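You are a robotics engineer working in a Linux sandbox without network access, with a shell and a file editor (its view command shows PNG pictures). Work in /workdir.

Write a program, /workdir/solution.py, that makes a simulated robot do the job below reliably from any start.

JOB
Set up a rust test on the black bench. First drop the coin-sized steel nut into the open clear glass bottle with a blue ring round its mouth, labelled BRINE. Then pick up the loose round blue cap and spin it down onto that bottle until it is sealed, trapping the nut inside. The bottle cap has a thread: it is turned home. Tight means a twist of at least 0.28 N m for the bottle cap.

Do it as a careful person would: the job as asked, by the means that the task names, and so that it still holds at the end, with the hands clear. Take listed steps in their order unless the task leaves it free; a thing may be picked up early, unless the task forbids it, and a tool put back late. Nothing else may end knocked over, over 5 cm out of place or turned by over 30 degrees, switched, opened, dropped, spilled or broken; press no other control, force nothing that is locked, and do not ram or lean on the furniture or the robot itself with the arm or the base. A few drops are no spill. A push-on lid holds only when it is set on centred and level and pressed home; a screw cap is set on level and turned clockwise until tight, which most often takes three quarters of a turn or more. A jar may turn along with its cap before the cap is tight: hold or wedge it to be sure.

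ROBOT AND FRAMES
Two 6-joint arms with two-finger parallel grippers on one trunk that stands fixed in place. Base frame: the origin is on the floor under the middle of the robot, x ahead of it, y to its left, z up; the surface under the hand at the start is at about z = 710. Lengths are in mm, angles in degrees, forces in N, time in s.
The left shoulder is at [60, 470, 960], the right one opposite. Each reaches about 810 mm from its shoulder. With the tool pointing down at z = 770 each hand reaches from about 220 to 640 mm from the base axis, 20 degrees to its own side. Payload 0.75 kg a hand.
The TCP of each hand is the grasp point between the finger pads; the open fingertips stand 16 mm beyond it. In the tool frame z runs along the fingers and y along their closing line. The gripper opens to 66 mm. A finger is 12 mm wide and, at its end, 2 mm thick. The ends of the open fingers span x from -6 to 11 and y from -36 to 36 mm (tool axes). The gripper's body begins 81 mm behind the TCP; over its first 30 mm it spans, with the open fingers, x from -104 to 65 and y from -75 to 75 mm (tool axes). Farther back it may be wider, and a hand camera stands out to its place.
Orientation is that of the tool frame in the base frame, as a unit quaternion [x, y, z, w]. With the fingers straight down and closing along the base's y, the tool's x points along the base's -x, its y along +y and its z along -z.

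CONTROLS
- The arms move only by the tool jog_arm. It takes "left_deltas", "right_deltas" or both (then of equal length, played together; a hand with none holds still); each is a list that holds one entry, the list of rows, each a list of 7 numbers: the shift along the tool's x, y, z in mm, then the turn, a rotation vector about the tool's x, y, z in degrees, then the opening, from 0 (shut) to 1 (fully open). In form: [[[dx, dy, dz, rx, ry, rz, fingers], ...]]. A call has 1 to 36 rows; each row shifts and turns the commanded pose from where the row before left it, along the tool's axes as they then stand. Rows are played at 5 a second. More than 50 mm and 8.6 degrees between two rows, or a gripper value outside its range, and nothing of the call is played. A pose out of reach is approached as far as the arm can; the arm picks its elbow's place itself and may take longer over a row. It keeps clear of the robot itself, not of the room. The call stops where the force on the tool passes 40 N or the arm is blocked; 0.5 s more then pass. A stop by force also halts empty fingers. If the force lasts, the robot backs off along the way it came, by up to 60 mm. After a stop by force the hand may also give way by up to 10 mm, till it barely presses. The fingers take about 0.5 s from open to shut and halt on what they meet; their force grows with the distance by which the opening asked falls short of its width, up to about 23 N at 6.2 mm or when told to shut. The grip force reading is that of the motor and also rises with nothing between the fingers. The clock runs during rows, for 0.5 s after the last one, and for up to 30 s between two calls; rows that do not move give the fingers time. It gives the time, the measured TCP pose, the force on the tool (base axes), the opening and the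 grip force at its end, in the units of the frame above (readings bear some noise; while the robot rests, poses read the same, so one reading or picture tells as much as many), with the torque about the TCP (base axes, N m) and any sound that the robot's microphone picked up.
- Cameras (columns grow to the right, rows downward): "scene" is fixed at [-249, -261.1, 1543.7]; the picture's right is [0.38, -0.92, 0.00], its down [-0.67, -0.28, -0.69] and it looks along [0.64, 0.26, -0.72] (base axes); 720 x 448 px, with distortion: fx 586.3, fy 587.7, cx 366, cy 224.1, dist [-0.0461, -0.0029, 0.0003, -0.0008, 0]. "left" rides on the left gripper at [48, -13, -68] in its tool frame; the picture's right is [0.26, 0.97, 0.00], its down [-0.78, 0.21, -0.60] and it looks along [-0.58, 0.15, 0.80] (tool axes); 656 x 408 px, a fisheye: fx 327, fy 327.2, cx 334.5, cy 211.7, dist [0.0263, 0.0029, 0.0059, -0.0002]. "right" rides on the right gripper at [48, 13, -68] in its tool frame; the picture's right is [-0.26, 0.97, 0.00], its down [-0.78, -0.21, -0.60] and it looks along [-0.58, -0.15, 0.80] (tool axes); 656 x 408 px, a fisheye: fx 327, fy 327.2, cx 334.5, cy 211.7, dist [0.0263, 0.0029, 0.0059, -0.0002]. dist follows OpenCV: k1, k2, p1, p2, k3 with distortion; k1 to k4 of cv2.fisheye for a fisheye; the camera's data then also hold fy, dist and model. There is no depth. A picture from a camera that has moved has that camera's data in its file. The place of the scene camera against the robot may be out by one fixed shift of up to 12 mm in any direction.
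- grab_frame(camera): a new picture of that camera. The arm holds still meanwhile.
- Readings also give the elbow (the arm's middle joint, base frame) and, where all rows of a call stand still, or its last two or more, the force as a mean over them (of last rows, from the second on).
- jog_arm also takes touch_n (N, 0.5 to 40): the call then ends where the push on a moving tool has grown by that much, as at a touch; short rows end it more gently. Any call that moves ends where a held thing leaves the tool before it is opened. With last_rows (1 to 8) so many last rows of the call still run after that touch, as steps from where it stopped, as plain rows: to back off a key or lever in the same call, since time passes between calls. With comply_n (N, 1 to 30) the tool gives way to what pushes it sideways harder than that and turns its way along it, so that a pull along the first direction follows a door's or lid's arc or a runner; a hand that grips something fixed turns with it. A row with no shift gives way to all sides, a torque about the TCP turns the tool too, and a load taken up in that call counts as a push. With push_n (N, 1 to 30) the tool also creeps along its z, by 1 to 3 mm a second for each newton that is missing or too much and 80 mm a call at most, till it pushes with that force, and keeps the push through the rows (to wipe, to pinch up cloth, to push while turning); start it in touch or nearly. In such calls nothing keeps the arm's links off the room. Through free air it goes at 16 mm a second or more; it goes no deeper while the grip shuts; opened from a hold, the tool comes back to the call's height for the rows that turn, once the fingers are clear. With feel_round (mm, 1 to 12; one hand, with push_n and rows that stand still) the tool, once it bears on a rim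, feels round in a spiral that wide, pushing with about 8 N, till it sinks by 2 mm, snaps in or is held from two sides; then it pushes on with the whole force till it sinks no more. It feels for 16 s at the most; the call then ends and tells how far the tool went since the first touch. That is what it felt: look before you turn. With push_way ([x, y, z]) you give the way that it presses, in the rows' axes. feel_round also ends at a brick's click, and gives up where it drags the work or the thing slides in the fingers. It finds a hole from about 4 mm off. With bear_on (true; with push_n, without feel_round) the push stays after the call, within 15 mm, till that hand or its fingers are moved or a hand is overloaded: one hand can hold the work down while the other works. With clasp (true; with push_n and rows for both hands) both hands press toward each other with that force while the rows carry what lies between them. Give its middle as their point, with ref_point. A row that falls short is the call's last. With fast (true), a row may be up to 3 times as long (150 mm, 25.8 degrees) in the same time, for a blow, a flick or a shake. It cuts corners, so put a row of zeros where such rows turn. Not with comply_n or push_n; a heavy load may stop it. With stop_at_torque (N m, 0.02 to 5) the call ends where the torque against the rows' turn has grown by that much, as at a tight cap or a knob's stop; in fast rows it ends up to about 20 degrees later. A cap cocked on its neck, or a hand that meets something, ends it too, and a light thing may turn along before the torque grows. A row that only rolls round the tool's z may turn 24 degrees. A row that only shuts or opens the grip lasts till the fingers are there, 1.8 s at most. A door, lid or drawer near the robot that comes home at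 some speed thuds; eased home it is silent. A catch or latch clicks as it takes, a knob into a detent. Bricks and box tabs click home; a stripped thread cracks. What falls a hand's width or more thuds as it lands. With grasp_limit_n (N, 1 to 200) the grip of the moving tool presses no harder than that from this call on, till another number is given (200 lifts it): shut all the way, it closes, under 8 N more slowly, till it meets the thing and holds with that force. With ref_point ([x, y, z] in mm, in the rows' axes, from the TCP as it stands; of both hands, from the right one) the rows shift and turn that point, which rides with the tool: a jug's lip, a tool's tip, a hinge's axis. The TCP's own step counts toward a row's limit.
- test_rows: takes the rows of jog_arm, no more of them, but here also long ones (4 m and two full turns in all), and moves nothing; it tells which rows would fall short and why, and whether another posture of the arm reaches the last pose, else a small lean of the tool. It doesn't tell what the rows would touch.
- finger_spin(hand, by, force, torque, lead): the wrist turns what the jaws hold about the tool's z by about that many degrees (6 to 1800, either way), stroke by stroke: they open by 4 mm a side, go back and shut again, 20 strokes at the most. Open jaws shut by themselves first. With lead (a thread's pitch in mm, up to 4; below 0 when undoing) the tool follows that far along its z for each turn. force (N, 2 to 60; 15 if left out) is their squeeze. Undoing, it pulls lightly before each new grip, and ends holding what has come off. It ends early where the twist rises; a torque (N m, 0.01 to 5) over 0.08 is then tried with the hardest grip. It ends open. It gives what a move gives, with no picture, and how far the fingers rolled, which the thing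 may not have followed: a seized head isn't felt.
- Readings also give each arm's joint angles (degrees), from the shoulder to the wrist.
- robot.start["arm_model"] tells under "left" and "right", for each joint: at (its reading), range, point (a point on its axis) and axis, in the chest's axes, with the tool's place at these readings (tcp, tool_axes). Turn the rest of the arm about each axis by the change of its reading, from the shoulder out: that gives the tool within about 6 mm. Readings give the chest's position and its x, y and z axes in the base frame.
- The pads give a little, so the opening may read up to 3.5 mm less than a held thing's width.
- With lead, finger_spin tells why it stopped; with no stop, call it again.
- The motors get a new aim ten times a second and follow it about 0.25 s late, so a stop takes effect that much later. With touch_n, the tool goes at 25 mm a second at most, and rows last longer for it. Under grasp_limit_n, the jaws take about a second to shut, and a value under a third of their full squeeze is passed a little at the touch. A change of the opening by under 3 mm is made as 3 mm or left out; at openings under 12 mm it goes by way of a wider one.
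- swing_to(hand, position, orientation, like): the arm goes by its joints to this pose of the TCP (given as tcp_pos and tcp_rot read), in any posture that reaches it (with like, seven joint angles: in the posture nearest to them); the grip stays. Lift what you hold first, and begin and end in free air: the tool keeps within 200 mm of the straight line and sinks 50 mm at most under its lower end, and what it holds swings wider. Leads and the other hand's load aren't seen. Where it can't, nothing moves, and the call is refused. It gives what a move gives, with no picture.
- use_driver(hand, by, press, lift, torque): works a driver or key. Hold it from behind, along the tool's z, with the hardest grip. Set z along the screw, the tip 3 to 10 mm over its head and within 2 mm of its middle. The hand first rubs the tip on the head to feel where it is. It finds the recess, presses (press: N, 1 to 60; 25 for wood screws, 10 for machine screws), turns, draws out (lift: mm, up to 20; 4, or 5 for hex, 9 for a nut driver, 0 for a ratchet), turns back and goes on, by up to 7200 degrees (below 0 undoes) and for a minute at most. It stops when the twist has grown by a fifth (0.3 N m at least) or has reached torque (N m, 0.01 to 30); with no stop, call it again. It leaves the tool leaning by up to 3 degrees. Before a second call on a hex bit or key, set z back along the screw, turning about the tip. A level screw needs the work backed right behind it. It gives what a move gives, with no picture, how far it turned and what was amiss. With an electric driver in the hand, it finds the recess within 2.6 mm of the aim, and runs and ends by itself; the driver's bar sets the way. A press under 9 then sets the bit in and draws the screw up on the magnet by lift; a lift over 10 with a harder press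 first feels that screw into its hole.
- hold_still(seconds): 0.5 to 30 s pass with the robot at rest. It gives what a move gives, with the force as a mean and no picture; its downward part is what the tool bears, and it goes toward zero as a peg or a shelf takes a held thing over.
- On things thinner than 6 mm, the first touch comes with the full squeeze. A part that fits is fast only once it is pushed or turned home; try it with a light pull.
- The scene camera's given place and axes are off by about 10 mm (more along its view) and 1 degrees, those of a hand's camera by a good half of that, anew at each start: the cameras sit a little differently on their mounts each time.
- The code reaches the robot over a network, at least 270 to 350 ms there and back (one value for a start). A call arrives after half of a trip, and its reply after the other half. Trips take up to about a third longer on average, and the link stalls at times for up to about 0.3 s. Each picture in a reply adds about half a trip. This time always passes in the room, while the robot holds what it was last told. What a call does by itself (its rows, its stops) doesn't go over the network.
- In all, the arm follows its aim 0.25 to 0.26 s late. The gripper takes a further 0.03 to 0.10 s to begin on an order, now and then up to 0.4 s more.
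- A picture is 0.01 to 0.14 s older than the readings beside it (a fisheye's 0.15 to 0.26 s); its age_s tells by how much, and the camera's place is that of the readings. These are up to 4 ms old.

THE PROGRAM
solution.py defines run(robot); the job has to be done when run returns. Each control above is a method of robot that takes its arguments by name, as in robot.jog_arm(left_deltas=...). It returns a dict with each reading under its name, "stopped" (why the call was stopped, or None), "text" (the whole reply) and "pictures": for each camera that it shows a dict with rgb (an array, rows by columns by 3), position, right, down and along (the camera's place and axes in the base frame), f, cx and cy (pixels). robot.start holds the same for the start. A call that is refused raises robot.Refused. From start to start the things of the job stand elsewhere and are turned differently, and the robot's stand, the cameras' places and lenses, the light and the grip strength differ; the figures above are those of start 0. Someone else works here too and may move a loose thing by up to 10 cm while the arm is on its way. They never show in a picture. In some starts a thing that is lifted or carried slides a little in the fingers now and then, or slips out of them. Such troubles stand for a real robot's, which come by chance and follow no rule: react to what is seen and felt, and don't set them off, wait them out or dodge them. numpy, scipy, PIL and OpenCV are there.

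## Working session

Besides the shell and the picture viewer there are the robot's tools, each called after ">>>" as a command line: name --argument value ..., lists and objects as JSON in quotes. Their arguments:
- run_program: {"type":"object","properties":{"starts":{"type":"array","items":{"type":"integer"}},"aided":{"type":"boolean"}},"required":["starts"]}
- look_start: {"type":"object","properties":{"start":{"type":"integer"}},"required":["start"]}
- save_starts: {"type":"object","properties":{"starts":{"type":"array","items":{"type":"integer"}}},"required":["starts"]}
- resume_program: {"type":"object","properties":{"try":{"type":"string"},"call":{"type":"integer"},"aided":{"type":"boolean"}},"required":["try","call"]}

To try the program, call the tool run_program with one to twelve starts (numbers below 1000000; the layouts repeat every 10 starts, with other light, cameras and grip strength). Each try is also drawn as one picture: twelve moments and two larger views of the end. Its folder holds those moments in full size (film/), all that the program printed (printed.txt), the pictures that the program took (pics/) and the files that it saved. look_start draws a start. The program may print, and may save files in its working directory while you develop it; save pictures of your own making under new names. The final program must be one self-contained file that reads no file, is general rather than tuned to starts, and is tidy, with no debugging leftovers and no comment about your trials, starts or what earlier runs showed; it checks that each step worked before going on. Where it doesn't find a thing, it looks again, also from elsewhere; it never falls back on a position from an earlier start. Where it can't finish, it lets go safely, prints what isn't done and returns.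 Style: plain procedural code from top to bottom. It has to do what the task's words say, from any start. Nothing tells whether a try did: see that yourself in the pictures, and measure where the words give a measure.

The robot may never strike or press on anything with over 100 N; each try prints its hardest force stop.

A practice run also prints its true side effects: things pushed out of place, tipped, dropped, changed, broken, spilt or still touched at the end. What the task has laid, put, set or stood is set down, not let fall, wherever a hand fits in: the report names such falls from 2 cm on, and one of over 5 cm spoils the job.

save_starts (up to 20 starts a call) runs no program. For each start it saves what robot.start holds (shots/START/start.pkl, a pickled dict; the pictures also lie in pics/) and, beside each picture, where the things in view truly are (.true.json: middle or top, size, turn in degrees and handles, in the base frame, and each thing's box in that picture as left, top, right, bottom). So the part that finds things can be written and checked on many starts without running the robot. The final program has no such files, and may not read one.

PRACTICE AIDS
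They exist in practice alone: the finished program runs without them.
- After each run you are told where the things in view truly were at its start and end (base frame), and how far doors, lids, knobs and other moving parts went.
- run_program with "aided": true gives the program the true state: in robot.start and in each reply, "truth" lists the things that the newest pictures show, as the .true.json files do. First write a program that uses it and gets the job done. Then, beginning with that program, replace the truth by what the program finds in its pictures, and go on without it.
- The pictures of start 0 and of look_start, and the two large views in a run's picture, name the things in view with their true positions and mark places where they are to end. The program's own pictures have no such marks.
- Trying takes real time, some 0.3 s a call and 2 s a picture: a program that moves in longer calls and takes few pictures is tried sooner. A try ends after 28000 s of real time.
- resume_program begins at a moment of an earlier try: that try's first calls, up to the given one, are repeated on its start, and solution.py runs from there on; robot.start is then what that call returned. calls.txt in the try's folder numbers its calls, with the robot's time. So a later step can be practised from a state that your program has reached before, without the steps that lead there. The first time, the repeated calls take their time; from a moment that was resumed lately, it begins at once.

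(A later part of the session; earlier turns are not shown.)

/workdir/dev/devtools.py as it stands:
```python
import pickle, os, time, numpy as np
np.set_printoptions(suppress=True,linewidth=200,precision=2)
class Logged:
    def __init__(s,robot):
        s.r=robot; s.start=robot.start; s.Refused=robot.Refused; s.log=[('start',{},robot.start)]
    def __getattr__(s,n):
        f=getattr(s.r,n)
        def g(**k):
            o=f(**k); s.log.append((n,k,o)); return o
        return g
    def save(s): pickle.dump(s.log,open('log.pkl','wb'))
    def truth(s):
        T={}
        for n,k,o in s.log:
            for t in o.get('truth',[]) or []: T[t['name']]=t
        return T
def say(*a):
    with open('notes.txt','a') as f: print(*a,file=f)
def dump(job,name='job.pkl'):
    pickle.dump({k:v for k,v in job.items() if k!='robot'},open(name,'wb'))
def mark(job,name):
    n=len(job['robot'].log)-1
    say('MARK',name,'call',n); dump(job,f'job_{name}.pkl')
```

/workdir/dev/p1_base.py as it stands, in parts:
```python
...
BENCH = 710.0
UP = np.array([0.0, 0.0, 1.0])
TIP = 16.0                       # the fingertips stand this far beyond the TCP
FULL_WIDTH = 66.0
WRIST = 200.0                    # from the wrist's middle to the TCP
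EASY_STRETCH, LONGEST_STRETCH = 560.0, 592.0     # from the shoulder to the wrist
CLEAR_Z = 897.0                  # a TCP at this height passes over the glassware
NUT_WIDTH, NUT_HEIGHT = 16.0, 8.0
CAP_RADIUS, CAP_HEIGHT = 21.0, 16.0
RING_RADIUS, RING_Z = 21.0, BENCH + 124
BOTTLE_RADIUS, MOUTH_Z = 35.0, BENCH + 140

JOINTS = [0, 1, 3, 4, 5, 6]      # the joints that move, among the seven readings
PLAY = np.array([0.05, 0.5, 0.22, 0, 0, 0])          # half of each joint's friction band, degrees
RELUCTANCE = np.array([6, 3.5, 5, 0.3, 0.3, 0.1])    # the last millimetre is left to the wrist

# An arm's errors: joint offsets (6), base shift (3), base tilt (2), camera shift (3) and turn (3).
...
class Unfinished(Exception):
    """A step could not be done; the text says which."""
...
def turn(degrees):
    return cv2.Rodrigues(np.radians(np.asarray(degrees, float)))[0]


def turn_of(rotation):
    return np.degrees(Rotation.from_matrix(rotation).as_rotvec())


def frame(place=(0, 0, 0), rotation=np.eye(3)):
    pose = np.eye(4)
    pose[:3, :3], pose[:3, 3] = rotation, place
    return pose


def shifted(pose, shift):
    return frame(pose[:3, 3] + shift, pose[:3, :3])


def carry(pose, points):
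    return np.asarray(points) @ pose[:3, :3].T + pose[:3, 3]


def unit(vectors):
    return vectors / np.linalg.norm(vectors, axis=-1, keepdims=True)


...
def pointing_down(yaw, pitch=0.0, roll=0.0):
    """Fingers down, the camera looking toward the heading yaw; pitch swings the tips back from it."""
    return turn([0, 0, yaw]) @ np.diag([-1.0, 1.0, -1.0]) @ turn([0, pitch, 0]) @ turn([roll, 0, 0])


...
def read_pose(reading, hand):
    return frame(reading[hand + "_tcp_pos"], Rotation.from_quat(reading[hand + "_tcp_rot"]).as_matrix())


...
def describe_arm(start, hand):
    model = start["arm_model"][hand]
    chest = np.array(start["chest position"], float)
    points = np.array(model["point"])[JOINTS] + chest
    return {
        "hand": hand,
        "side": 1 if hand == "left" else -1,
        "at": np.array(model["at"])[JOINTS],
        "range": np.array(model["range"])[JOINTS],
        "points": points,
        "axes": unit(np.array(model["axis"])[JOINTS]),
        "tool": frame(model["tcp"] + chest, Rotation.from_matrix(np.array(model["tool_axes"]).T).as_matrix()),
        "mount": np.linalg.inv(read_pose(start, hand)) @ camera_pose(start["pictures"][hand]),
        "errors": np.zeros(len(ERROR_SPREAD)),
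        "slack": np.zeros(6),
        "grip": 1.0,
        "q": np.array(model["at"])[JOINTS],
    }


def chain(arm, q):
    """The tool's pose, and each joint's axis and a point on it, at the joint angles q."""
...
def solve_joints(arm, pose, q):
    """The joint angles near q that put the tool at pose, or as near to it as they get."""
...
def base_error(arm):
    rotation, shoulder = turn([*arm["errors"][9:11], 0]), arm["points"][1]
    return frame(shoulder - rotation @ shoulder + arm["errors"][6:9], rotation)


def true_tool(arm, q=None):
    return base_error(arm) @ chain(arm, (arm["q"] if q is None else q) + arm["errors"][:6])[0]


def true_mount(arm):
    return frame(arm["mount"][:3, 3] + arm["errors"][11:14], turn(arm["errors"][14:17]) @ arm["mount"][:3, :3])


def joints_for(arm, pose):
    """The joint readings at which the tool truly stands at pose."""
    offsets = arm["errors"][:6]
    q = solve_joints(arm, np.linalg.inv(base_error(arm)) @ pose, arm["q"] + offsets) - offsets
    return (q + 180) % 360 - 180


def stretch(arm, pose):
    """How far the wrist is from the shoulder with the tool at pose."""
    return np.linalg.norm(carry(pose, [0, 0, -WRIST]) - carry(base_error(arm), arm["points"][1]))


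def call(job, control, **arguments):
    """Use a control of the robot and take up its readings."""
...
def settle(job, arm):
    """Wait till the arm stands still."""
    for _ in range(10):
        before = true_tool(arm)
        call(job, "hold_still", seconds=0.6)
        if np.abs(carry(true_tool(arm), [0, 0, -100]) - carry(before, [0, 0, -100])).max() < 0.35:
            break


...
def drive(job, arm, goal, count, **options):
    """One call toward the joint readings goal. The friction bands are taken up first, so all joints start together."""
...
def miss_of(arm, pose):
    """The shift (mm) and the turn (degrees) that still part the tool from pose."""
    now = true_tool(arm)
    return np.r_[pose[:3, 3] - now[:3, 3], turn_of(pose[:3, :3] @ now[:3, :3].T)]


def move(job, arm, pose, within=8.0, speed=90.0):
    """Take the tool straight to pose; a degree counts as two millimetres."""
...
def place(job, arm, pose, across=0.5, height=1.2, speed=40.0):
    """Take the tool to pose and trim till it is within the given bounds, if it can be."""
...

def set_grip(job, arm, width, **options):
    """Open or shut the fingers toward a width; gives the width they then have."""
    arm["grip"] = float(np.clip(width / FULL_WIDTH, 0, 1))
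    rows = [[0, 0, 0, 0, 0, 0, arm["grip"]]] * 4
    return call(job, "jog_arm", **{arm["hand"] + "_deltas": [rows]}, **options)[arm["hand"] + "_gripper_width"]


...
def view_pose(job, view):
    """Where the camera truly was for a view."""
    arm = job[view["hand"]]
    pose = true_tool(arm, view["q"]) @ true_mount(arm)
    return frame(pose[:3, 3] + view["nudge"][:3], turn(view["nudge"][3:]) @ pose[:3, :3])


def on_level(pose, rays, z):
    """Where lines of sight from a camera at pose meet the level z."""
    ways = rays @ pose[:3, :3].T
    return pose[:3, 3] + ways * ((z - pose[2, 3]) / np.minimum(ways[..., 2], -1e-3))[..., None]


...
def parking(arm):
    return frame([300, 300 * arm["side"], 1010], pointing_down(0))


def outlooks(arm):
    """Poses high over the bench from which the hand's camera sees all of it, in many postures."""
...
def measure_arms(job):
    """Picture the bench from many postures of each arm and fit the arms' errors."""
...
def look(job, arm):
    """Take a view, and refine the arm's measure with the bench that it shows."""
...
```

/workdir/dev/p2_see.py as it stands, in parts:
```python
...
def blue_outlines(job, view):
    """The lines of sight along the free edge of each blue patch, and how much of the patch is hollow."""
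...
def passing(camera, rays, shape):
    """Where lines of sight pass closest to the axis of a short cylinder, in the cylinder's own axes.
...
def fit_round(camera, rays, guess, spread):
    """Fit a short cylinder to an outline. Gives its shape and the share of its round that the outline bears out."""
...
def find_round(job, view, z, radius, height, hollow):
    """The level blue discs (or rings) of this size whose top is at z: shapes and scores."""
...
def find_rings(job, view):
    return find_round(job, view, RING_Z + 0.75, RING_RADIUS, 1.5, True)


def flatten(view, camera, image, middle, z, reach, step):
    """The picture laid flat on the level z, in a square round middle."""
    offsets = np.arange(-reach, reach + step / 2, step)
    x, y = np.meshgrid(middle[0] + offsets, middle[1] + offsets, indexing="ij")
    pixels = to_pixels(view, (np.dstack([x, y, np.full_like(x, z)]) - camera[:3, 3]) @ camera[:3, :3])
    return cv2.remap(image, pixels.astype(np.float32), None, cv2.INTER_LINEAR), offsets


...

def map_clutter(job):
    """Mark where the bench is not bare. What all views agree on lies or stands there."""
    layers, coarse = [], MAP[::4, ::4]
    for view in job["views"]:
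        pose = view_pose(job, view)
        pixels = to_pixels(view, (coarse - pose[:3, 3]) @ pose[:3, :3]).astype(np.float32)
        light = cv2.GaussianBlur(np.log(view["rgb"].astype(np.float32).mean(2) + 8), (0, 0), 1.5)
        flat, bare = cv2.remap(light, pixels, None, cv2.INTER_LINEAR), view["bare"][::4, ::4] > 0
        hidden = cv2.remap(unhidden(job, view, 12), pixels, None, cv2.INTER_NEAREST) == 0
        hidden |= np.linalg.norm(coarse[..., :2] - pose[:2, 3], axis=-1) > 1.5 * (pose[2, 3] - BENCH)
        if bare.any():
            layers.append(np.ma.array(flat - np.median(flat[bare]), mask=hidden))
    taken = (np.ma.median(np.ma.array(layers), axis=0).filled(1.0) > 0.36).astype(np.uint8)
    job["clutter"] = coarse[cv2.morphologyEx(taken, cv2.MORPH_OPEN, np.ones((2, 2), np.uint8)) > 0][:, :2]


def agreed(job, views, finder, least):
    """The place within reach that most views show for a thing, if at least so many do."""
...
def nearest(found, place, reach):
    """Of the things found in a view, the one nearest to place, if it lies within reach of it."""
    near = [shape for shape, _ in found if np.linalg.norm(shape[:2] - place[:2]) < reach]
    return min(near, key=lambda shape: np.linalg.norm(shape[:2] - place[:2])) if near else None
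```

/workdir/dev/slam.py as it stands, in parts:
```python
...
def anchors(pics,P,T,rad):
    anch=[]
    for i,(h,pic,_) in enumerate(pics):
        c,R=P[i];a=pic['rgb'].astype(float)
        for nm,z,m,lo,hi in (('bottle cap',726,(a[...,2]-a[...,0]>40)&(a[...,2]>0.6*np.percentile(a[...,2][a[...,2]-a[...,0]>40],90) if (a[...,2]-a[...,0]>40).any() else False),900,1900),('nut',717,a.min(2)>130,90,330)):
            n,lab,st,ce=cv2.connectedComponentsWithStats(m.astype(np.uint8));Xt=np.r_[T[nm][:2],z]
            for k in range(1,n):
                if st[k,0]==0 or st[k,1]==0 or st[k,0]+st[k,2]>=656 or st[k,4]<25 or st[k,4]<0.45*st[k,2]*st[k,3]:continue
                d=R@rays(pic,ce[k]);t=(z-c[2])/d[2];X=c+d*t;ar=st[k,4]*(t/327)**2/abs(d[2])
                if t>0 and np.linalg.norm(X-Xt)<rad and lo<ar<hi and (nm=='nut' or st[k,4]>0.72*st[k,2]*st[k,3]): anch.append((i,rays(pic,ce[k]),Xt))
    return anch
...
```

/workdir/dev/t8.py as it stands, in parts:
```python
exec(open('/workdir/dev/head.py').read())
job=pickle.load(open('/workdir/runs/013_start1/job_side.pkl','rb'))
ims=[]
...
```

View /workdir/pics/m0.png

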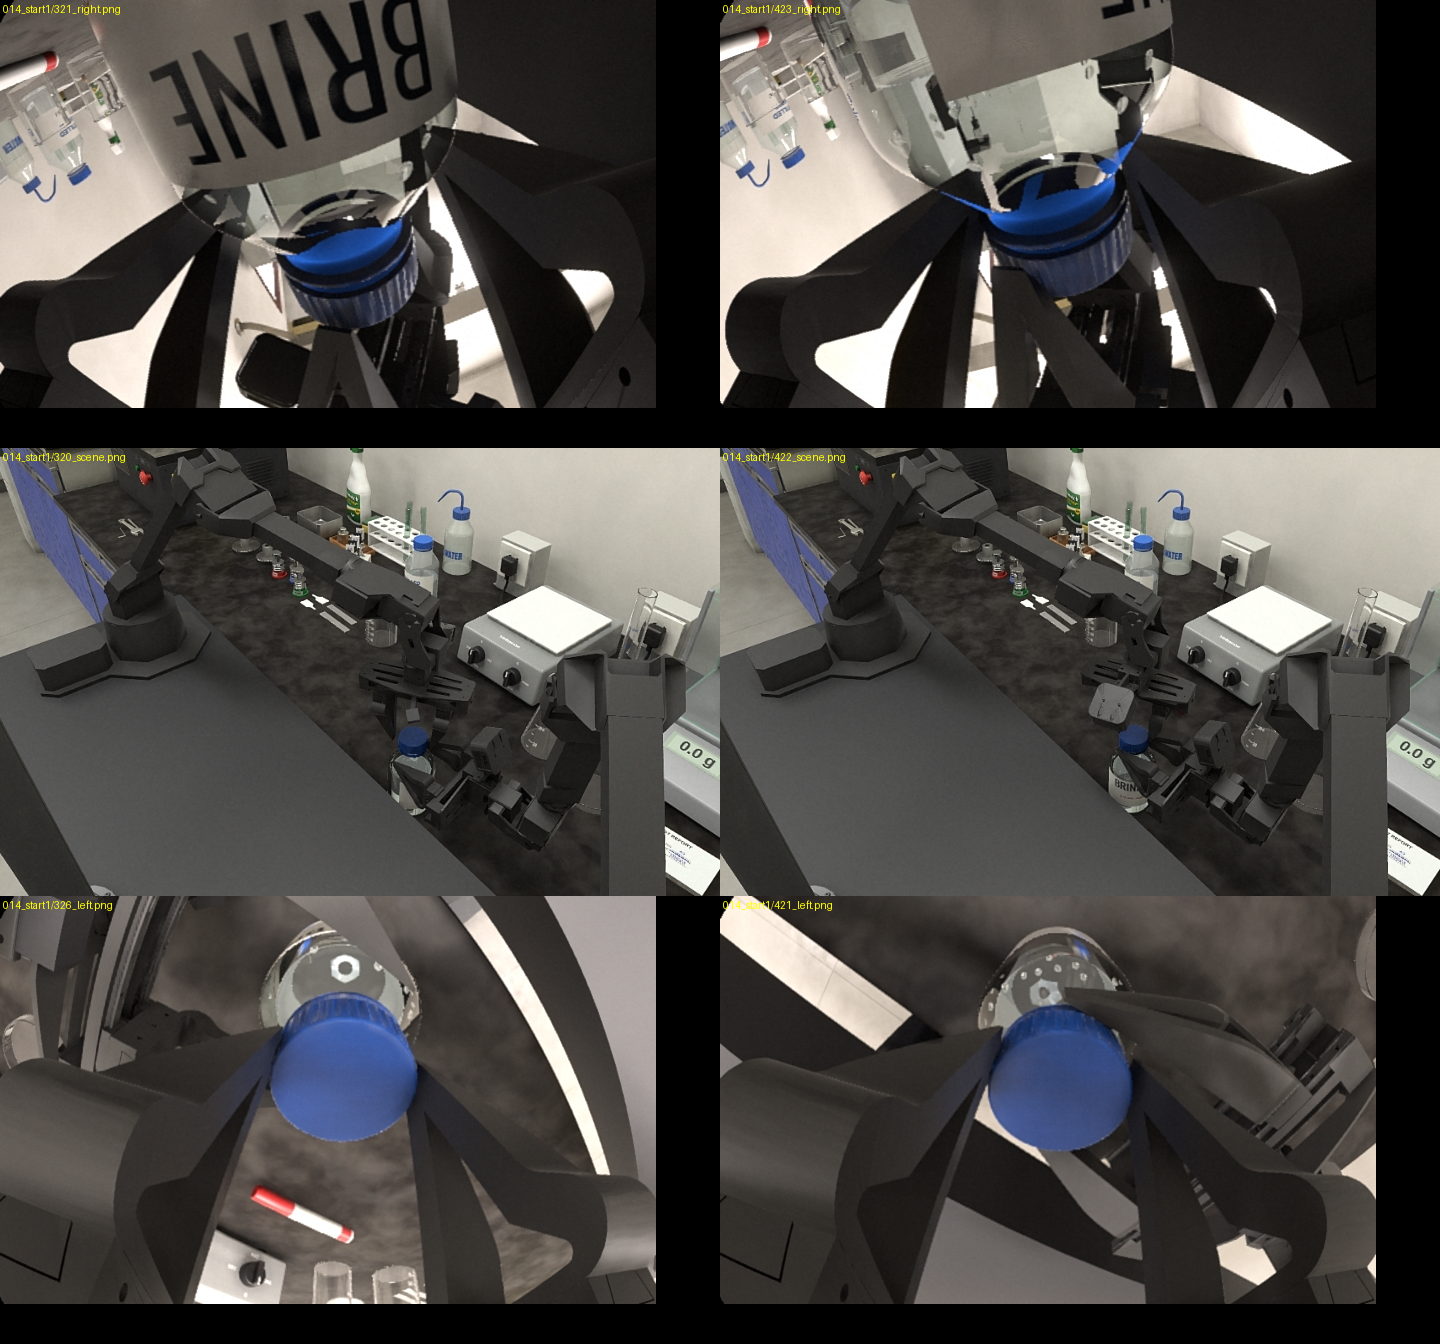

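```bash
cd /workdir; cp dev/p3_act.py dev/p3_old.py; python3 - <<'EOF'
import re
s=open('dev/p1_base.py').read()
s=s.replace('''BOTTLE_RADIUS, MOUTH_Z = 35.0, BENCH + 140
''','''BOTTLE_RADIUS, MOUTH_Z = 35.0, BENCH + 140
SEATED_Z = MOUTH_Z + 6.5         # the top of a cap that sits on the start of the thread
HOLD_Z = BENCH + 108             # here the bottle's shoulder fits between the fingers
STAND_X, STAND_Z = 180.0, 840.0  # the front edge of the plate that carries the arms
TIGHT, AIMED_TWIST = 0.28, 0.58  # N m; the reading includes the wrist's own friction
''')
s=s.replace('''def joints_for(arm, pose):
    """The joint readings at which the tool truly stands at pose."""
    offsets = arm["errors"][:6]
    q = solve_joints(arm, np.linalg.inv(base_error(arm)) @ pose, arm["q"] + offsets) - offsets
    return (q + 180) % 360 - 180
''','''def joints_for(arm, pose, near=None):
    """The joint readings at which the tool truly stands at pose."""
    offsets = arm["errors"][:6]
    q = solve_joints(arm, np.linalg.inv(base_error(arm)) @ pose, (arm["q"] if near is None else near) + offsets)
    return (q - offsets + 180) % 360 - 180
''')
s=s.replace('''def set_grip(job''','''def swing(job, arm, goal):
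    """Change the arm's posture: go by the joints to the joint readings goal."""
    pose = chain(arm, goal)[0]
    call(job, "swing_to", hand=arm["hand"], position=pose[:3, 3].tolist(), like=np.insert(goal, 2, 0).tolist(),
         orientation=Rotation.from_matrix(pose[:3, :3]).as_quat().tolist())
    arm["slack"] = np.clip(goal - arm["q"], -PLAY, PLAY)


def set_grip(job''')
open('dev/p1_base.py','w').write(s)

s=open('dev/p2_see.py').read()
s=s.replace('''def flatten(''','''def find_seated_caps(job, view):
    return find_round(job, view, SEATED_Z, CAP_RADIUS, SEATED_Z - RING_Z - 2, False)


def fit_held_cap(job, view, grasp, guess, spread):
    """The shape of the cap between the fingers, as it would lie with the tool at the pose grasp, or None."""
    camera = grasp @ true_mount(job[view["hand"]])
    outlines = [rays for rays, _ in blue_outlines(job, view)]
    if not outlines:
        return None
    rays = np.concatenate(outlines)
    rays = rays[np.linalg.norm(passing(camera, rays, np.array(guess)), axis=1) < CAP_RADIUS + 8]
    if len(rays) < 100:
        return None
    shape, score = fit_round(camera, rays, guess, spread)
    return shape if score > 0.35 else None


def find_ring_behind(job, view, grasp, cap):
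    """The ring near its last place, of which the held cap hides a part, or None."""
    camera, last = view_pose(job, view), job["bottle"]
    rays = np.concatenate([rays for rays, _ in blue_outlines(job, view)])
    rays = rays[np.linalg.norm(passing(grasp @ true_mount(job[view["hand"]]), rays, cap), axis=1) > cap[5] + 1]
    rays = rays[np.linalg.norm(on_level(camera, rays, RING_Z)[:, :2] - last[:2], axis=1) < RING_RADIUS + 8]
    if len(rays) < 50:
        return None
    shape, score = fit_round(camera, rays, last, [10, 10, 0.03, 0.02, 0.02, 0.03, 0.03])
    return shape if score > 0.24 else None


def flatten(''')
open('dev/p2_see.py','w').write(s)
EOF
cat > dev/p3_act.py <<'EOF'


# ---------------------------------------------------------------- getting about

FINDERS = {"nut": find_nuts, "cap": find_caps, "bottle": find_rings, "capped bottle": find_seated_caps}


def other(job, arm):
    return job[HANDS[arm["hand"] == "left"]]


def is_level(arm):
    return true_tool(arm)[2, 2] > -0.3


def rise(job, arm):
    """Lift the hand straight up, clear of the glassware."""
    now = true_tool(arm)
    if now[2, 3] < CLEAR_Z - 8:
        move(job, arm, shifted(now, UP * min(30, CLEAR_Z - now[2, 3])), within=5, speed=50)
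        move(job, arm, shifted(now, UP * (CLEAR_Z - now[2, 3])))


def park(job, arm):
    """Take the hand up and away to its own side; a level hand first backs off the bottle."""
    if is_level(arm):
        now = true_tool(arm)
        away = np.linalg.norm(now[:2, 3] - job["bottle"][:2])
        back = shifted(now, -now[:3, 2] * max(0.0, STANDOFF - away))
        move(job, arm, back, within=5, speed=40)
        move(job, arm, shifted(back, UP * (SWING_Z - back[2, 3])))
        swing(job, arm, joints_for(arm, parking(arm), np.array([35.0, -12, 112, 0, 80, 35])))
    rise(job, arm)
    move(job, arm, parking(arm), within=25)


def go_over(job, arm, pose):
    """Bring the hand over pose at a clear height, with the other hand out of the way."""
    park(job, other(job, arm))
    rise(job, arm)
    move(job, arm, shifted(pose, UP * max(0.0, CLEAR_Z - pose[2, 3])), within=6)


def search(job, arm, name):
    """Look for a thing from the outlooks, first from those that face its last known place; None if it isn't seen."""
    last = job.get(name.split()[-1], np.array([350.0, 0.0, BENCH]))

    def aside(looker, pose):
        middle = on_level(pose @ true_mount(looker), unit(np.array([0, -0.3, 1])), last[2])
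        return np.linalg.norm(middle[:2] - last[:2])

    lookers = (arm, other(job, arm))
    ranked = [sorted(outlooks(looker), key=lambda pose: aside(looker, pose)) for looker in lookers]
    for share in (slice(0, 3), slice(3, None)):
        for looker, poses in zip(lookers, ranked):
            for pose in poses[share]:
                go_over(job, looker, pose)
                found = agreed(job, [look(job, looker)], FINDERS[name], 1)
                if found is not None:
                    return found
    return None


def find_again(job, arm, name):
    found = search(job, arm, name)
    if found is None:
        raise Unfinished("the %s is nowhere to be seen" % name)
    job[name.split()[-1]] = found


def stays(job, name, seen, reach):
    """Note where a thing was just seen. Tells whether that is within reach of where it was thought to be."""
    if seen is None:
        return False
    shift, job[name] = np.linalg.norm(seen[:2] - job[name][:2]), seen
    return shift < reach


# ---------------------------------------------------------------- choosing how to hold the hand

def box_points(x, y, z):
    return np.array(np.meshgrid(np.linspace(*x, 9), np.linspace(*y, 9), z)).reshape(3, -1).T


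BODY_POINTS = np.r_[box_points((-104, 65), (-30, 30), (-81, -111, -140)), box_points((-40, 40), (-75, 75), (-81, -111)),
                    box_points((-40, 40), (-40, 40), (-170, -200, -240)), box_points((40, 65), (-25, 25), (-58,)),
                    box_points((-24, 24), (-70, 70), (-55,))]
HAND_POINTS = np.r_[BODY_POINTS, box_points((-16, 16), (-50, 50), (-25,)), box_points((-6, 11), (-36, 36), (TIP,))]
STANDOFF, SWING_Z = 65.0, 950.0
HEADINGS = np.arange(180, -180, -10)
LEANS = (0, -8, -14, -20, -26, -32)


def heading(rotation):
    return np.degrees(np.arctan2(-rotation[0, 1], rotation[1, 1]))


def bearing(arm, point):
    x, y = point[:2] - arm["points"][1][:2]
    return np.degrees(np.arctan2(y, x))


def gap_to_bottle(job, points):
    radius = np.interp(points[:, 2], [MOUTH_Z - 50, RING_Z], [BOTTLE_RADIUS, RING_RADIUS])
    aside = np.linalg.norm(points[:, :2] - job["bottle"][:2], axis=1) - radius
    return np.where(points[:, 2] > MOUTH_Z, np.hypot(np.maximum(aside, 0), points[:, 2] - MOUTH_Z), aside).min()


def crowding(job, pose, gap):
    """The cost of having little room at pose, where gap parts the hand from what the caller minds.

    The other things on the bench are all taken to be as tall as the bottle.
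    """
    body, hand = carry(pose, BODY_POINTS), carry(pose, HAND_POINTS)
    gap = min(gap, np.maximum(body[:, 0] - STAND_X, body[:, 2] - STAND_Z).min(), body[:, 2].min() - BENCH - 5)
    low = hand[(hand[:, 2] < MOUTH_Z + 15) & (hand[:, 2] > BENCH + 25), :2]
    clutter = job["clutter"].query(low, distance_upper_bound=30)[0].min() if len(low) else 30
    return np.inf if gap < 4 else 2 * max(0, 25 - gap) + max(0, 30 - clutter)


def awkwardness(job, arm, pose, gap=np.inf):
    """The cost of working at pose and coming down to it from above; infinite where that can't be done."""
    reach = max(stretch(arm, pose), stretch(arm, shifted(pose, UP * max(10.0, CLEAR_Z - pose[2, 3]))))
    roll = (heading(pose[:3, :3]) - bearing(arm, carry(pose, [0, 0, -WRIST])) + 180) % 360 - 180
    if reach > LONGEST_STRETCH or abs(roll) > 155:
        return np.inf
    lean = np.degrees(np.arccos(np.clip(-pose[2, 2], -1, 1)))
    return 0.6 * lean + 0.03 * abs(roll) + max(0, reach - EASY_STRETCH) + crowding(job, pose, gap)


def pinch_pose(top, height, yaw, pitch, gap=1.5):
    """The pose that has a thing between the fingertips, which end gap over its underside."""
    rotation = pointing_down(yaw, pitch)
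    tips = np.r_[top[:2], top[2] - height + gap + 6 * abs(np.sin(np.radians(pitch)))]
    tips[:2] += rotation[:2, 2] / rotation[2, 2] * (tips[2] - top[2] + height / 2)
    return frame(tips - TIP * rotation[:, 2], rotation)


def bench_pinch(name, spot, yaw, pitch):
    height = NUT_HEIGHT if name == "nut" else CAP_HEIGHT
    return pinch_pose(np.r_[spot[:2], BENCH + height], height, yaw, pitch)


def best_pinch(job, arm, name, spot, pitch):
    """The least awkward heading for a hand to pinch a thing that lies at spot, and its cost."""
    yaws = spot[3] + 60 * np.arange(6) if name == "nut" else HEADINGS
    poses = [bench_pinch(name, spot, yaw, pitch) for yaw in yaws]
    return min((awkwardness(job, arm, pose, gap_to_bottle(job, carry(pose, HAND_POINTS))), yaw)
               for pose, yaw in zip(poses, yaws))


def drop_pose(job, yaw, pitch):
    """The pose that has the nut just over the middle of the bottle's mouth."""
    return pinch_pose(np.r_[job["bottle"][:2], MOUTH_Z + 3 + NUT_HEIGHT], NUT_HEIGHT, yaw, pitch)


def best_drop(job, arm):
    """The least awkward way for a hand to hold the nut over the bottle: its cost, heading and pitch."""
    ahead = bearing(arm, job["bottle"])
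    return min((awkwardness(job, arm, drop_pose(job, ahead + aside, pitch)), ahead + aside, pitch)
               for aside in (-30, 0, 30) for pitch in LEANS + (-40,))


def cap_pose(job, yaw, pitch):
    """The pose that has the cap between the fingers while it sits on the bottle."""
    return pinch_pose(np.r_[job["bottle"][:2], SEATED_Z], CAP_HEIGHT, yaw, pitch, 2.5)


def best_stroke(job, arm, pitch, length, holder=None):
    """The least awkward clockwise stroke of so many degrees on the cap: its cost and its first heading."""
    poses = [cap_pose(job, yaw, pitch) for yaw in HEADINGS]
    gaps = [np.inf] * len(poses)
    if holder is not None:
        in_the_way = cKDTree(carry(holder, BODY_POINTS))
        gaps = [in_the_way.query(carry(pose, HAND_POINTS))[0].min() + 10 for pose in poses]
    costs = [awkwardness(job, arm, pose, gap) for pose, gap in zip(poses, gaps)] * 2
    return min((max(costs[i:i + length // 10 + 1]), yaw) for i, yaw in enumerate(HEADINGS))


def level_joints(arm, pose):
    ahead = -arm["side"] * bearing(arm, carry(pose, [0, 0, -WRIST]))
    return joints_for(arm, pose, np.array([ahead, 35, 125, 0, -70, 0]))


def hold_pose(job, yaw, back=4.0):
    """The pose that has the bottle's shoulder between the fingers of a level hand, or that is so far back from it."""
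    rotation = pointing_down(yaw, -90)
    return frame(np.r_[job["bottle"][:2], HOLD_Z] - back * rotation[:, 2], rotation)


def best_hold(job, arm):
    """The least awkward heading from which a hand can hold the bottle, and its cost."""
    plans = []
    for aside in range(-70, 71, 10):
        yaw = bearing(arm, job["bottle"]) + aside
        poses = [hold_pose(job, yaw), hold_pose(job, yaw, STANDOFF)]
        cost = 0.2 * abs(aside) + max(crowding(job, pose, np.inf) for pose in poses)
        for pose in poses + [shifted(poses[1], UP * (SWING_Z - HOLD_Z))]:
            q = level_joints(arm, pose)
            within = np.all((q > arm["range"][:, 0] + 6) & (q < arm["range"][:, 1] - 6))
            if not within or q[4] > -20 or stretch(arm, pose) > EASY_STRETCH:
                cost = np.inf
        plans.append((cost, yaw))
    return min(plans)


# ---------------------------------------------------------------- picking up and putting down

WIDTHS = {"nut": NUT_WIDTH, "cap": 2 * CAP_RADIUS}


def holds(job, arm, name):
    return WIDTHS[name] - 5 < job["reading"][arm["hand"] + "_gripper_width"] < WIDTHS[name] + 4


def pick_up(job, arm, name, yaw, pitch):
    """Come down on a thing, looking on the way, and pinch it. Tells whether it is in the hand."""
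    go_over(job, arm, bench_pinch(name, job[name], yaw, pitch))
    set_grip(job, arm, WIDTHS[name] + 24)
    for height in (CLEAR_Z - BENCH - 20, 70, 25, 0):
        pose = bench_pinch(name, job[name], yaw, pitch)
        if height > 70:
            pass
        elif height:
            place(job, arm, shifted(pose, UP * height), 1.5, 3, 70)
        else:
            place(job, arm, shifted(pose, UP * 9), 1.0, 2)
            place(job, arm, pose, 0.5, 0.8, 20)
        view = look(job, arm)
        ring, seen = nearest(find_rings(job, view), job["bottle"], 150), nearest(FINDERS[name](job, view), job[name], 150)
        if seen is None and height > 70:
            continue
        if seen is None:
            find_again(job, arm, name)
            return False
        if not stays(job, name, seen, 8 if height else 2.5) or ring is not None and not stays(job, "bottle", ring, 8):
            return False
    set_grip(job, arm, 0)
    if not holds(job, arm, name):
        set_grip(job, arm, WIDTHS[name] + 24)
        return False
    arm["load"] = {"name": name, "pitch": pitch, "grasp": true_tool(arm)}
    return True


def put_down(job, arm, spot):
    """Set what the hand holds down on the bench at spot, and let go."""
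    name, pitch = arm["load"]["name"], arm["load"]["pitch"]
    cost, yaw = best_pinch(job, arm, name, spot, pitch)
    pose = bench_pinch(name, spot, yaw, pitch)
    go_over(job, arm, pose)
    place(job, arm, shifted(pose, UP * 15), 2, 2, 70)
    place(job, arm, shifted(pose, UP * 1.5), 2, 1, 15)
    set_grip(job, arm, WIDTHS[name] + 16)
    job[name], arm["load"] = np.r_[spot[:2], job[name][2], yaw, job[name][4:]], None
    rise(job, arm)


def delivery_costs(job, arm, name):
    """What it costs a hand to take a thing to the bottle, for each pitch at which it may have picked it up."""
    if name == "nut":
        return dict.fromkeys((0, 12, -12, 24, -24, 36), best_drop(job, arm)[0])
    return {pitch: best_stroke(job, arm, pitch, SETTING_TURN)[0] for pitch in LEANS + (12, 24)}


def fetch(job, name):
    """Get a thing into a hand that can take it to the bottle; the other hand brings it nearer if need be."""
    for _ in range(12):
        deliveries = {hand: delivery_costs(job, job[hand], name) for hand in HANDS}
        pinches = [(*best_pinch(job, job[hand], name, job[name], pitch), hand, pitch)
                   for hand in HANDS for pitch in deliveries[hand]]
        cost, yaw, hand, pitch = min(pinches, key=lambda plan: plan[0] + deliveries[plan[2]][plan[3]])
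        direct = cost + deliveries[hand][pitch] < min(pinches)[0] + min(
            min(costs.values()) for costs in deliveries.values()) + 45
        if not direct:
            cost, yaw, hand, pitch = min(pinches)
        if cost == np.inf:
            raise Unfinished("no hand can get at the %s" % name)
        arm = job[hand]
        if pick_up(job, arm, name, yaw, pitch):
            if direct:
                return arm
            taker = job[min(HANDS, key=lambda hand: min(deliveries[hand].values()))]
            spots = [np.array([x, y, BENCH, 0]) for x in range(250, 371, 30) for y in range(-120, 121, 40)]
            put_down(job, arm, min(spots, key=lambda spot: best_pinch(job, arm, name, spot, pitch)[0]
                                   + best_pinch(job, taker, name, spot, 0)[0] + crowding_at(job, spot)))
    raise Unfinished("the %s could not be picked up" % name)


def crowding_at(job, spot):
    return 5 * max(0, 50 - job["clutter"].query(spot[:2])[0])


# ---------------------------------------------------------------- the nut

def release_nut(job, arm):
    """Take the held nut over the bottle's mouth, looking on the way, and let it go. Tells whether that was done."""
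    for _ in range(6):
        cost, yaw, pitch = best_drop(job, arm)
        if cost == np.inf:
            put_down(job, arm, job["nut"])
            return False
        go_over(job, arm, drop_pose(job, yaw, pitch))
        for height in (None, 12, 0):
            if height is not None:
                place(job, arm, shifted(drop_pose(job, yaw, pitch), UP * height), 1.0, 1.2, 30)
            seen = nearest(find_rings(job, look(job, arm)), job["bottle"], 150)
            if not holds(job, arm, "nut"):
                return False
            if seen is None:
                find_again(job, arm, "bottle")
            if not stays(job, "bottle", seen, 2.5 if height == 0 else 8):
                break
        else:
            set_grip(job, arm, NUT_WIDTH + 10)
            return True
    raise Unfinished("the nut could not be brought over the bottle's mouth")


def nut_in_bottle(job, arm):
    """Look down into the bottle from a few sides, till the nut is seen on its bottom."""
    _, yaw, pitch = best_drop(job, arm)
    for aside, back, up in ((0, 0, 30), (40, 20, 50), (-40, 20, 50), (0, 40, 70)):
        pose = drop_pose(job, yaw + aside, pitch)
        pose = shifted(pose, UP * up - back * unit(np.r_[job["bottle"][:2] - arm["points"][1][:2], 0]))
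        if awkwardness(job, arm, pose) < np.inf:
            go_over(job, arm, pose)
            view = look(job, arm)
            stays(job, "bottle", nearest(find_rings(job, view), job["bottle"], 150), 0)
            if sunken_nut(job, view):
                return True
    return False


def drop_nut(job):
    for _ in range(6):
        arm = fetch(job, "nut")
        released = release_nut(job, arm)
        arm["load"] = None
        rise(job, arm)
        set_grip(job, arm, FULL_WIDTH)
        if released and nut_in_bottle(job, arm):
            return
        found = search(job, arm, "nut")
        if found is None:
            if released or nut_in_bottle(job, arm):
                return
            raise Unfinished("the nut slipped from the fingers and is nowhere to be seen")
        job["nut"] = found
    raise Unfinished("the nut did not get into the bottle")


# ---------------------------------------------------------------- the cap

SETTING_TURN = 60


def turn_cap(job, arm, degrees, **options):
    """Turn the gripped cap clockwise about its own axis. Gives the degrees that the hand has turned."""
    before, down = true_tool(arm), arm["cap_axis"]
    middle, rotation = arm["cap_middle"], turn(down * degrees)
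    if "push_n" in options:
        options["push_way"] = down.tolist()
    goal = joints_for(arm, before @ frame(middle - rotation @ middle, rotation))
    drive(job, arm, goal, int(np.ceil(abs(degrees) / 3.5)), **options)
    return turn_of(before[:3, :3].T @ true_tool(arm)[:3, :3]) @ down


def note_cap(arm, cap):
    """Note how the cap, whose top has the pose cap, sits in the hand."""
    held = np.linalg.inv(true_tool(arm)) @ cap
    arm["cap_axis"], arm["cap_middle"] = -held[:3, 2], carry(held, -UP * CAP_HEIGHT / 2)


def cap_top(arm):
    return carry(true_tool(arm), arm["cap_middle"] - arm["cap_axis"] * CAP_HEIGHT / 2)


def setting_pose(job, grasp, cap, yaw, height):
    """The pose that has the held cap level, with its rim so high over the bottle's mouth."""
    goal = frame([*job["bottle"][:2], MOUTH_Z + CAP_HEIGHT + height], turn([0, 0, yaw - heading(grasp[:3, :3])]))
    return goal @ np.linalg.inv(frame(cap[:3], turn([*cap[3:5], 0]))) @ grasp


def bring_cap(job, arm):
    """Take the held cap to just over the bottle's mouth, looking at both on the way. Tells whether it is there."""
    grasp, pitch = arm["load"]["grasp"], arm["load"]["pitch"]
    cap = first = fit_held_cap(job, look(job, arm), grasp, job["cap"], [3, 3, 0.03, 0.02, 0.02, 0.3, 1.5])
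    for _ in range(6):
        cost, yaw = best_stroke(job, arm, pitch, SETTING_TURN)
        if cap is None or cost == np.inf or np.hypot(*cap[3:5]) > 12 or abs(cap[2] - first[2]) > 6:
            put_down(job, arm, job["cap"])
            return False
        go_over(job, arm, setting_pose(job, grasp, cap, yaw, 0))
        for height in (None, 12, 3, 3):
            if height is not None:
                place(job, arm, setting_pose(job, grasp, cap, yaw, height), 0.35 if height < 5 else 1.0, 1.2, 25)
            view = look(job, arm)
            if not holds(job, arm, "cap"):
                return False
            last, cap = cap, fit_held_cap(job, view, grasp, cap, [1, 1, 1, 1.5, 1.5, 0.01, 0.01])
            if cap is None:
                break
            seen = nearest(find_rings(job, view), job["bottle"], 150)
            seen = find_ring_behind(job, view, grasp, cap) if seen is None else seen
            say('  bring',height,cap,seen)
            if seen is None:
                find_again(job, arm, "bottle")
            if not stays(job, "bottle", seen, 6) or np.hypot(*cap[3:5]) > 12:
                break
            if height == 3 and np.hypot(*miss_of(arm, setting_pose(job, grasp, cap, yaw, 3))[:2]) < 0.9:
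                note_cap(arm, true_tool(arm) @ np.linalg.inv(grasp) @ frame(cap[:3], turn([*cap[3:5], 0])))
                return True
    raise Unfinished("the cap could not be brought over the bottle's mouth")


def seat_cap(job, arm):
    """Press the cap lightly on the neck and start it on the thread. Gives the degrees turned, or None."""
    still = {arm["hand"] + "_deltas": [[[0, 0, 0, 0, 0, 0, 0]] * 10], "push_way": arm["cap_axis"].tolist()}
    call(job, "jog_arm", push_n=4, **still)
    say('  pushed',cap_top(arm))
    for twist in (20, -20, 20, -20):
        if cap_top(arm)[2] < SEATED_Z + 3:
            break
        turn_cap(job, arm, twist, push_n=5)
        say('  wiggled',cap_top(arm))
    if cap_top(arm)[2] > SEATED_Z + 3:
        r=call(job, "jog_arm", push_n=5, feel_round=3, **still)
        say('  felt',cap_top(arm),r['text'][-300:])
    if cap_top(arm)[2] > SEATED_Z + 3:
        return None
    return sum(turn_cap(job, arm, 20, push_n=4) for _ in range(2))


def open_and_rise(job, arm):
    arm["load"] = None
    set_grip(job, arm, 2 * CAP_RADIUS + 16)
    rise(job, arm)
    set_grip(job, arm, FULL_WIDTH)


def see_capped_bottle(job, arm, reach):
    """Look at the cap on the bottle. Tells whether it is within reach of where it was thought to be."""
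    return stays(job, "bottle", nearest(find_seated_caps(job, look(job, arm)), job["bottle"], 150), reach)


def set_cap_on(job):
    """Put the cap on the bottle and start it on the thread. Gives the degrees turned."""
    for _ in range(6):
        arm = fetch(job, "cap")
        turned = None
        for _ in range(3):
            if not bring_cap(job, arm):
                break
            mark(job,'over')
            turned = seat_cap(job, arm)
            say('  seated',turned,cap_top(arm))
            if turned is not None:
                break
        if turned is None and holds(job, arm, "cap"):
            put_down(job, arm, job["cap"])
        open_and_rise(job, arm)
        if turned is not None and see_capped_bottle(job, arm, 150):
            return turned
        find_again(job, arm, "cap")
    raise Unfinished("the cap did not get on the bottle's neck")


def plan_turning(job):
    """Share out the work on the capped bottle: who turns, how, and from where the other holds."""
    plans = []
    for hand in HANDS:
        hold_cost, hold_yaw = best_hold(job, other(job, job[hand]))
        for pitch in LEANS:
            length = 80 if pitch else 240
            cost, yaw = best_stroke(job, job[hand], pitch, length, hold_pose(job, hold_yaw))
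            plans.append((cost + hold_cost / 3 + 15 * bool(pitch), hand, yaw, pitch, length, hold_yaw))
    if min(plans)[0] == np.inf:
        raise Unfinished("the hands cannot both get at the bottle")
    say('turn plan',min(plans))
    return min(plans)[1:]


def hold_bottle(job, holder, hold_yaw, turner, yaw, pitch):
    """Take the bottle's shoulder between the fingers of a level hand, while the other hand watches from above."""
    park(job, turner)
    park(job, holder)
    set_grip(job, holder, FULL_WIDTH)
    swing(job, holder, level_joints(holder, shifted(hold_pose(job, hold_yaw, STANDOFF), UP * (SWING_Z - HOLD_Z))))
    move(job, holder, hold_pose(job, hold_yaw, STANDOFF), within=5, speed=60)
    move(job, turner, shifted(cap_pose(job, yaw, pitch), UP * (CLEAR_Z - SEATED_Z)), within=5)
    for back in (35, 18, 4):
        if not see_capped_bottle(job, turner, 8 if back == 35 else 3):
            return False
        place(job, holder, hold_pose(job, hold_yaw, back), 1.0, 1.2, 25)
    width = set_grip(job, holder, 0)
    say('  hold width',width)
    return 46 < width < 64 and see_capped_bottle(job, turner, 6)


def twist_on(job, arm, readings):
    """The twist that the hand exerts on the cap, in N m, as a mean of some readings."""
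    hand, twists = arm["hand"], []
    for count in range(readings):
        reading = call(job, "hold_still", seconds=0.5) if count else job["reading"]
        twists.append(-np.dot(reading[hand + "_moment"], read_pose(reading, hand)[:3, 2]))
    return np.mean(twists)


def stroke(job, arm, yaw, pitch, length):
    """Grip the cap and turn it till it is tight or the stroke is used up. Gives the degrees and the highest twist."""
    set_grip(job, arm, 2 * CAP_RADIUS + 14)
    move(job, arm, shifted(cap_pose(job, yaw, pitch), UP * 25), within=4, speed=50)
    place(job, arm, cap_pose(job, yaw, pitch), 0.6, 1.0, 25)
    set_grip(job, arm, 0)
    if not holds(job, arm, "cap"):
        raise Unfinished("the cap on the bottle could not be gripped")
    note_cap(arm, cap_pose(job, yaw, pitch) @ np.linalg.inv(cap_pose(job, yaw, pitch)) @ frame([*job["bottle"][:2], SEATED_Z]))
    turned, twist, highest = 0.0, 0.0, 0.0
    for _ in range(40):
        step = min(length - turned, 20 if twist < 0.2 else max(3.0, (AIMED_TWIST + 0.04 - twist) / 0.04))
        turned += turn_cap(job, arm, step, stop_at_torque=0.3)
        stopped=job['reading']['stopped']
        twist = twist_on(job, arm, 1)
        twist = twist_on(job, arm, 4) if twist > 0.17 else twist
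        highest = max(highest, twist)
        say('  turned %.0f twist %.2f'%(turned,twist),cap_top(arm),stopped,job['reading'][arm['hand']+'_force'])
        if twist > AIMED_TWIST or turned > length - 2:
            break
    set_grip(job, arm, 2 * CAP_RADIUS + 14)
    now = true_tool(arm)
    move(job, arm, shifted(now, UP * 25), within=5, speed=40)
    return turned, highest


def screw_cap_down(job, turned):
    """Hold the bottle with one hand and turn the cap with the other till it is tight."""
    for _ in range(5):
        hand, yaw, pitch, length, hold_yaw = plan_turning(job)
        turner, holder = job[hand], other(job, job[hand])
        if hold_bottle(job, holder, hold_yaw, turner, yaw, pitch):
            break
        park(job, turner)
        set_grip(job, holder, FULL_WIDTH)
        park(job, holder)
        find_again(job, turner, "capped bottle")
    else:
        raise Unfinished("the bottle could not be held")
    mark(job,'held')
    while turned < 1100:
        degrees, twist = stroke(job, turner, yaw, pitch, length)
        turned += max(degrees, 10)
        say('stroke',turned,twist)
        if twist > AIMED_TWIST:
            return twist
        move(job, turner, shifted(cap_pose(job, yaw, pitch), UP * 35), within=5)
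        if not see_capped_bottle(job, turner, 15):
            raise Unfinished("the cap is no longer on the bottle")
    raise Unfinished("the cap did not get tight")


# ---------------------------------------------------------------- the job

def find_things(job):
    map_clutter(job)
    clutter = job["clutter"]
    for name, reach in (("bottle", 70), ("nut", 20), ("cap", 35)):
        found = agreed(job, job["views"], FINDERS[name], 3)
        if found is None:
            find_again(job, job["left"], name)
        else:
            job[name] = found
        clutter = clutter[np.linalg.norm(clutter - job[name][:2], axis=1) > reach]
    job["clutter"] = cKDTree(clutter)


def let_go(job):
    """Set down what is still held, free the bottle and take both hands away."""
    for arm in sorted((job[hand] for hand in HANDS), key=is_level):
        if arm["load"] is not None and holds(job, arm, arm["load"]["name"]):
            put_down(job, arm, job[arm["load"]["name"]])
        set_grip(job, arm, FULL_WIDTH)
        park(job, arm)
EOF
python3 - <<'EOF'
s=open('/workdir/dev/p1_base.py').read()
s=s.replace('''        "grip": 1.0,
''','''        "grip": 1.0,
        "load": None,
''')
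open('/workdir/dev/p1_base.py','w').write(s)
s=open('/workdir/dev/p2_see.py').read()
s=s.replace('''def map_clutter(''','''def sunken_nut(job, view):
    """Whether the view shows the nut lying on the bottle's bottom."""
    flat, offsets = flatten(view, view_pose(job, view), view["rgb"].min(2).astype(np.float32), job["bottle"],
                            BENCH + 4 + NUT_HEIGHT, 40, 0.4)
    away = np.hypot(*np.meshgrid(*[np.arange(-12, 12.1, 0.4)] * 2))
    scores = cv2.matchTemplate(flat, ((away < 8.7) & (away > 4.3)).astype(np.float32), cv2.TM_CCOEFF_NORMED)
    say('  sunken',scores.max())
    return scores.max() > 0.7


def map_clutter(''')
open('/workdir/dev/p2_see.py','w').write(s)
EOF
cat > dev/head.py <<'EOF'
import sys; sys.path.insert(0,'/workdir/dev')
from devtools import *
for _f in ('p1_base','p2_see','p3_act'): exec(compile(open(f'/workdir/dev/{_f}.py').read(),_f,'exec'))
def resume(robot,path):
    job=pickle.load(open('/workdir/runs/'+path,'rb')); job['robot']=robot
    call(job,'hold_still',seconds=0.5)
    return job
def begin(robot):
    job={"robot":robot,"reading":robot.start,"views":[],"links":[]}
    for h in HANDS: job[h]=describe_arm(robot.start,h)
    measure_arms(job); find_things(job)
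    for h in HANDS: say(h,job[h]['errors'])
    for n in ('nut','cap','bottle'): say(n,job[n])
    mark(job,'cal')
    return job
def truths(job,tag):
    T=job['robot'].truth()
    f=lambda t: t and (t['centre'],t['yaw'],t['tilt'],t['foot_top_z'])
    say('TRUTH',tag,'t=%.0f'%job['reading']['time_s'],*[(n,f(T.get(n))) for n in ('nut','bottle cap','lab bottle')])
def rest(job,stage=0):
    import traceback
    try:
        if stage<1: drop_nut(job); truths(job,'nut'); mark(job,'nut')
        turned=40
        if stage<2: turned=set_cap_on(job); truths(job,'on'); mark(job,'on')
        say('TWIST',screw_cap_down(job,turned)); truths(job,'tight')
    except (Unfinished,job['robot'].Refused) as e:
        say('FAIL',repr(e),traceback.format_exc()); print('FAIL',repr(e))
    let_go(job); job['robot'].grab_frame(camera='scene'); truths(job,'end'); dump(job,'job_end.pkl')
EOF
cat > solution.py <<'EOF'
exec(open('/workdir/dev/head.py').read())
def run(robot):
    robot=Logged(robot)
    try:
        rest(begin(robot))
    finally: robot.save()
EOF
cat > dev/t9.py <<'EOF'
exec(open('/workdir/dev/head.py').read())
import time
say=print
job=pickle.load(open('/workdir/runs/008_start1/job_cal.pkl','rb'))
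job['clutter']=cKDTree(job['clutter'])
LAY=[((319,-261),(279,-83),(300,70)),((317,-183),(257,-18),(300,120)),((476,-195),(323,-117),(350,70)),((264,-193),(414,62),(300,170)),((427,-74),(291,-2),(300,120)),((412,-125),(430,-10),(300,170)),((450,-185),(432,16),(350,120)),((339,-185),(352,-87),(300,120)),((383,-184),(340,6),(350,170)),((265,-170),(398,-75),(300,170))]
for i,(n,b,c) in enumerate(LAY):
    job['nut'][:2]=n;job['bottle'][:2]=b;job['cap'][:2]=c
    t=time.time()
    for name in ('nut','cap'):
        deliveries = {hand: delivery_costs(job, job[hand], name) for hand in HANDS}
        pinches = [(*best_pinch(job, job[hand], name, job[name], pitch), hand, pitch) for hand in HANDS for pitch in deliveries[hand]]
        cost, yaw, hand, pitch = min(pinches, key=lambda plan: plan[0] + deliveries[plan[2]][plan[3]])
        print(i,name,'%.0f+%.0f'%(cost,deliveries[hand][pitch]),int(yaw),hand,pitch,'relay %.0f'%(min(pinches)[0] + min(min(costs.values()) for costs in deliveries.values())), np.array(best_drop(job,job[hand])) if name=='nut' else '')
    plan_turning(job); print('   t %.1f'%(time.time()-t))
EOF
python3 dev/t9.py
```

```text
0 nut 0+21 49 right 0 relay 22 [21.27 30.48  0.  ]
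0 cap 37+31 70 right -14 relay 44 
turn plan (np.float64(44.47598918775879), 'right', np.int64(-150), 0, 240, np.float64(-118.38640380352396))
   t 1.0
1 nut 2+0 -10 right 0 relay 2 [ 0.   66.44  0.  ]
1 cap 27+1 -40 left 0 relay 28 
turn plan (np.float64(16.254500436067463), 'left', np.int64(20), 0, 240, np.float64(106.43981601938707))
   t 0.9
2 nut 30+1 49 right 0 relay 31 [ 0.9 23.3  0. ]
2 cap 17+13 80 right -20 relay 3 
turn plan (np.float64(12.810070238179115), 'right', np.int64(160), 0, 240, np.float64(-75.85754097420258))
   t 1.1
3 nut 16+16 -10 right 24 relay 16 [ 15.6   56.35 -26.  ]
3 cap 29+1 -80 left 0 relay 29 
turn plan (np.float64(5.350747782767694), 'left', np.int64(80), 0, 240, np.float64(76.35220432867663))
   t 1.5
4 nut 23+0 49 right -12 relay 23 [ 0.   63.72  0.  ]
4 cap 35+1 90 left 0 relay 34 
turn plan (np.float64(12.98243445494262), 'right', np.int64(160), 0, 240, np.float64(-93.91276826143832))
   t 1.1
5 nut 32+8 49 right -24 relay 40 [  8.4   51.18 -14.  ]
5 cap 41+13 -110 left -20 relay 41 
turn plan (np.float64(38.325596023168046), 'right', np.int64(100), -20, 80, np.float64(-72.36627951028888))
   t 0.8
6 nut 30+12 49 right 0 relay 38 [ 12.    52.56 -20.  ]
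6 cap 36+9 10 left -14 relay 38 
turn plan (np.float64(34.44728721682495), 'left', np.int64(-30), -26, 80, np.float64(62.56096390087657))
   t 0.8
7 nut 18+0 289 right 24 relay 18 [ 0.   52.67  0.  ]
7 cap 45+17 80 right -26 relay 27 
turn plan (np.float64(11.4024070274395), 'right', np.int64(140), 0, 240, np.float64(-102.32674111678158))
   t 0.9
8 nut 7+5 169 right 0 relay 7 [ 4.8  59.53 -8.  ]
8 cap 27+1 -50 left 0 relay 28 
turn plan (np.float64(11.160354377426977), 'left', np.int64(60), 0, 240, np.float64(99.52551329917765))
   t 0.8
9 nut 34+0 -10 right 24 relay 34 [ 0.   49.44  0.  ]
9 cap 44+20 -110 left -32 relay 29 
turn plan (np.float64(10.446246770417808), 'right', np.int64(150), 0, 240, np.float64(-88.18590188342108))
   t 0.8
```

```bash
cd /workdir; cat > dev/clut.py <<'EOF'
exec(open('/workdir/dev/head.py').read())
import sys
ims=[]
for p in sys.argv[1:]:
    job=pickle.load(open(p,'rb'))
    c=job['clutter']; c=c.data if hasattr(c,'query') else c
    im=np.zeros((520,880,3),np.uint8)
    f=lambda p:(int(440-p[1]),int(640-p[0]))
    for q in c: cv2.circle(im,f(q),2,(200,200,200),-1)
    for n,r in (('nut',8),('cap',21),('bottle',35)): cv2.circle(im,f(job[n]),r,(0,255,0),1)
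    ims.append(cv2.resize(im,None,fx=0.7,fy=0.7))
if len(ims)%2: ims.append(ims[0]*0)
cv2.imwrite('/workdir/pics/m0.png',np.vstack([np.hstack(ims[i:i+2]) for i in range(0,len(ims),2)]))
EOF
python3 dev/clut.py runs/008_start1/job_cal.pkl
```

```text
(no output)
```

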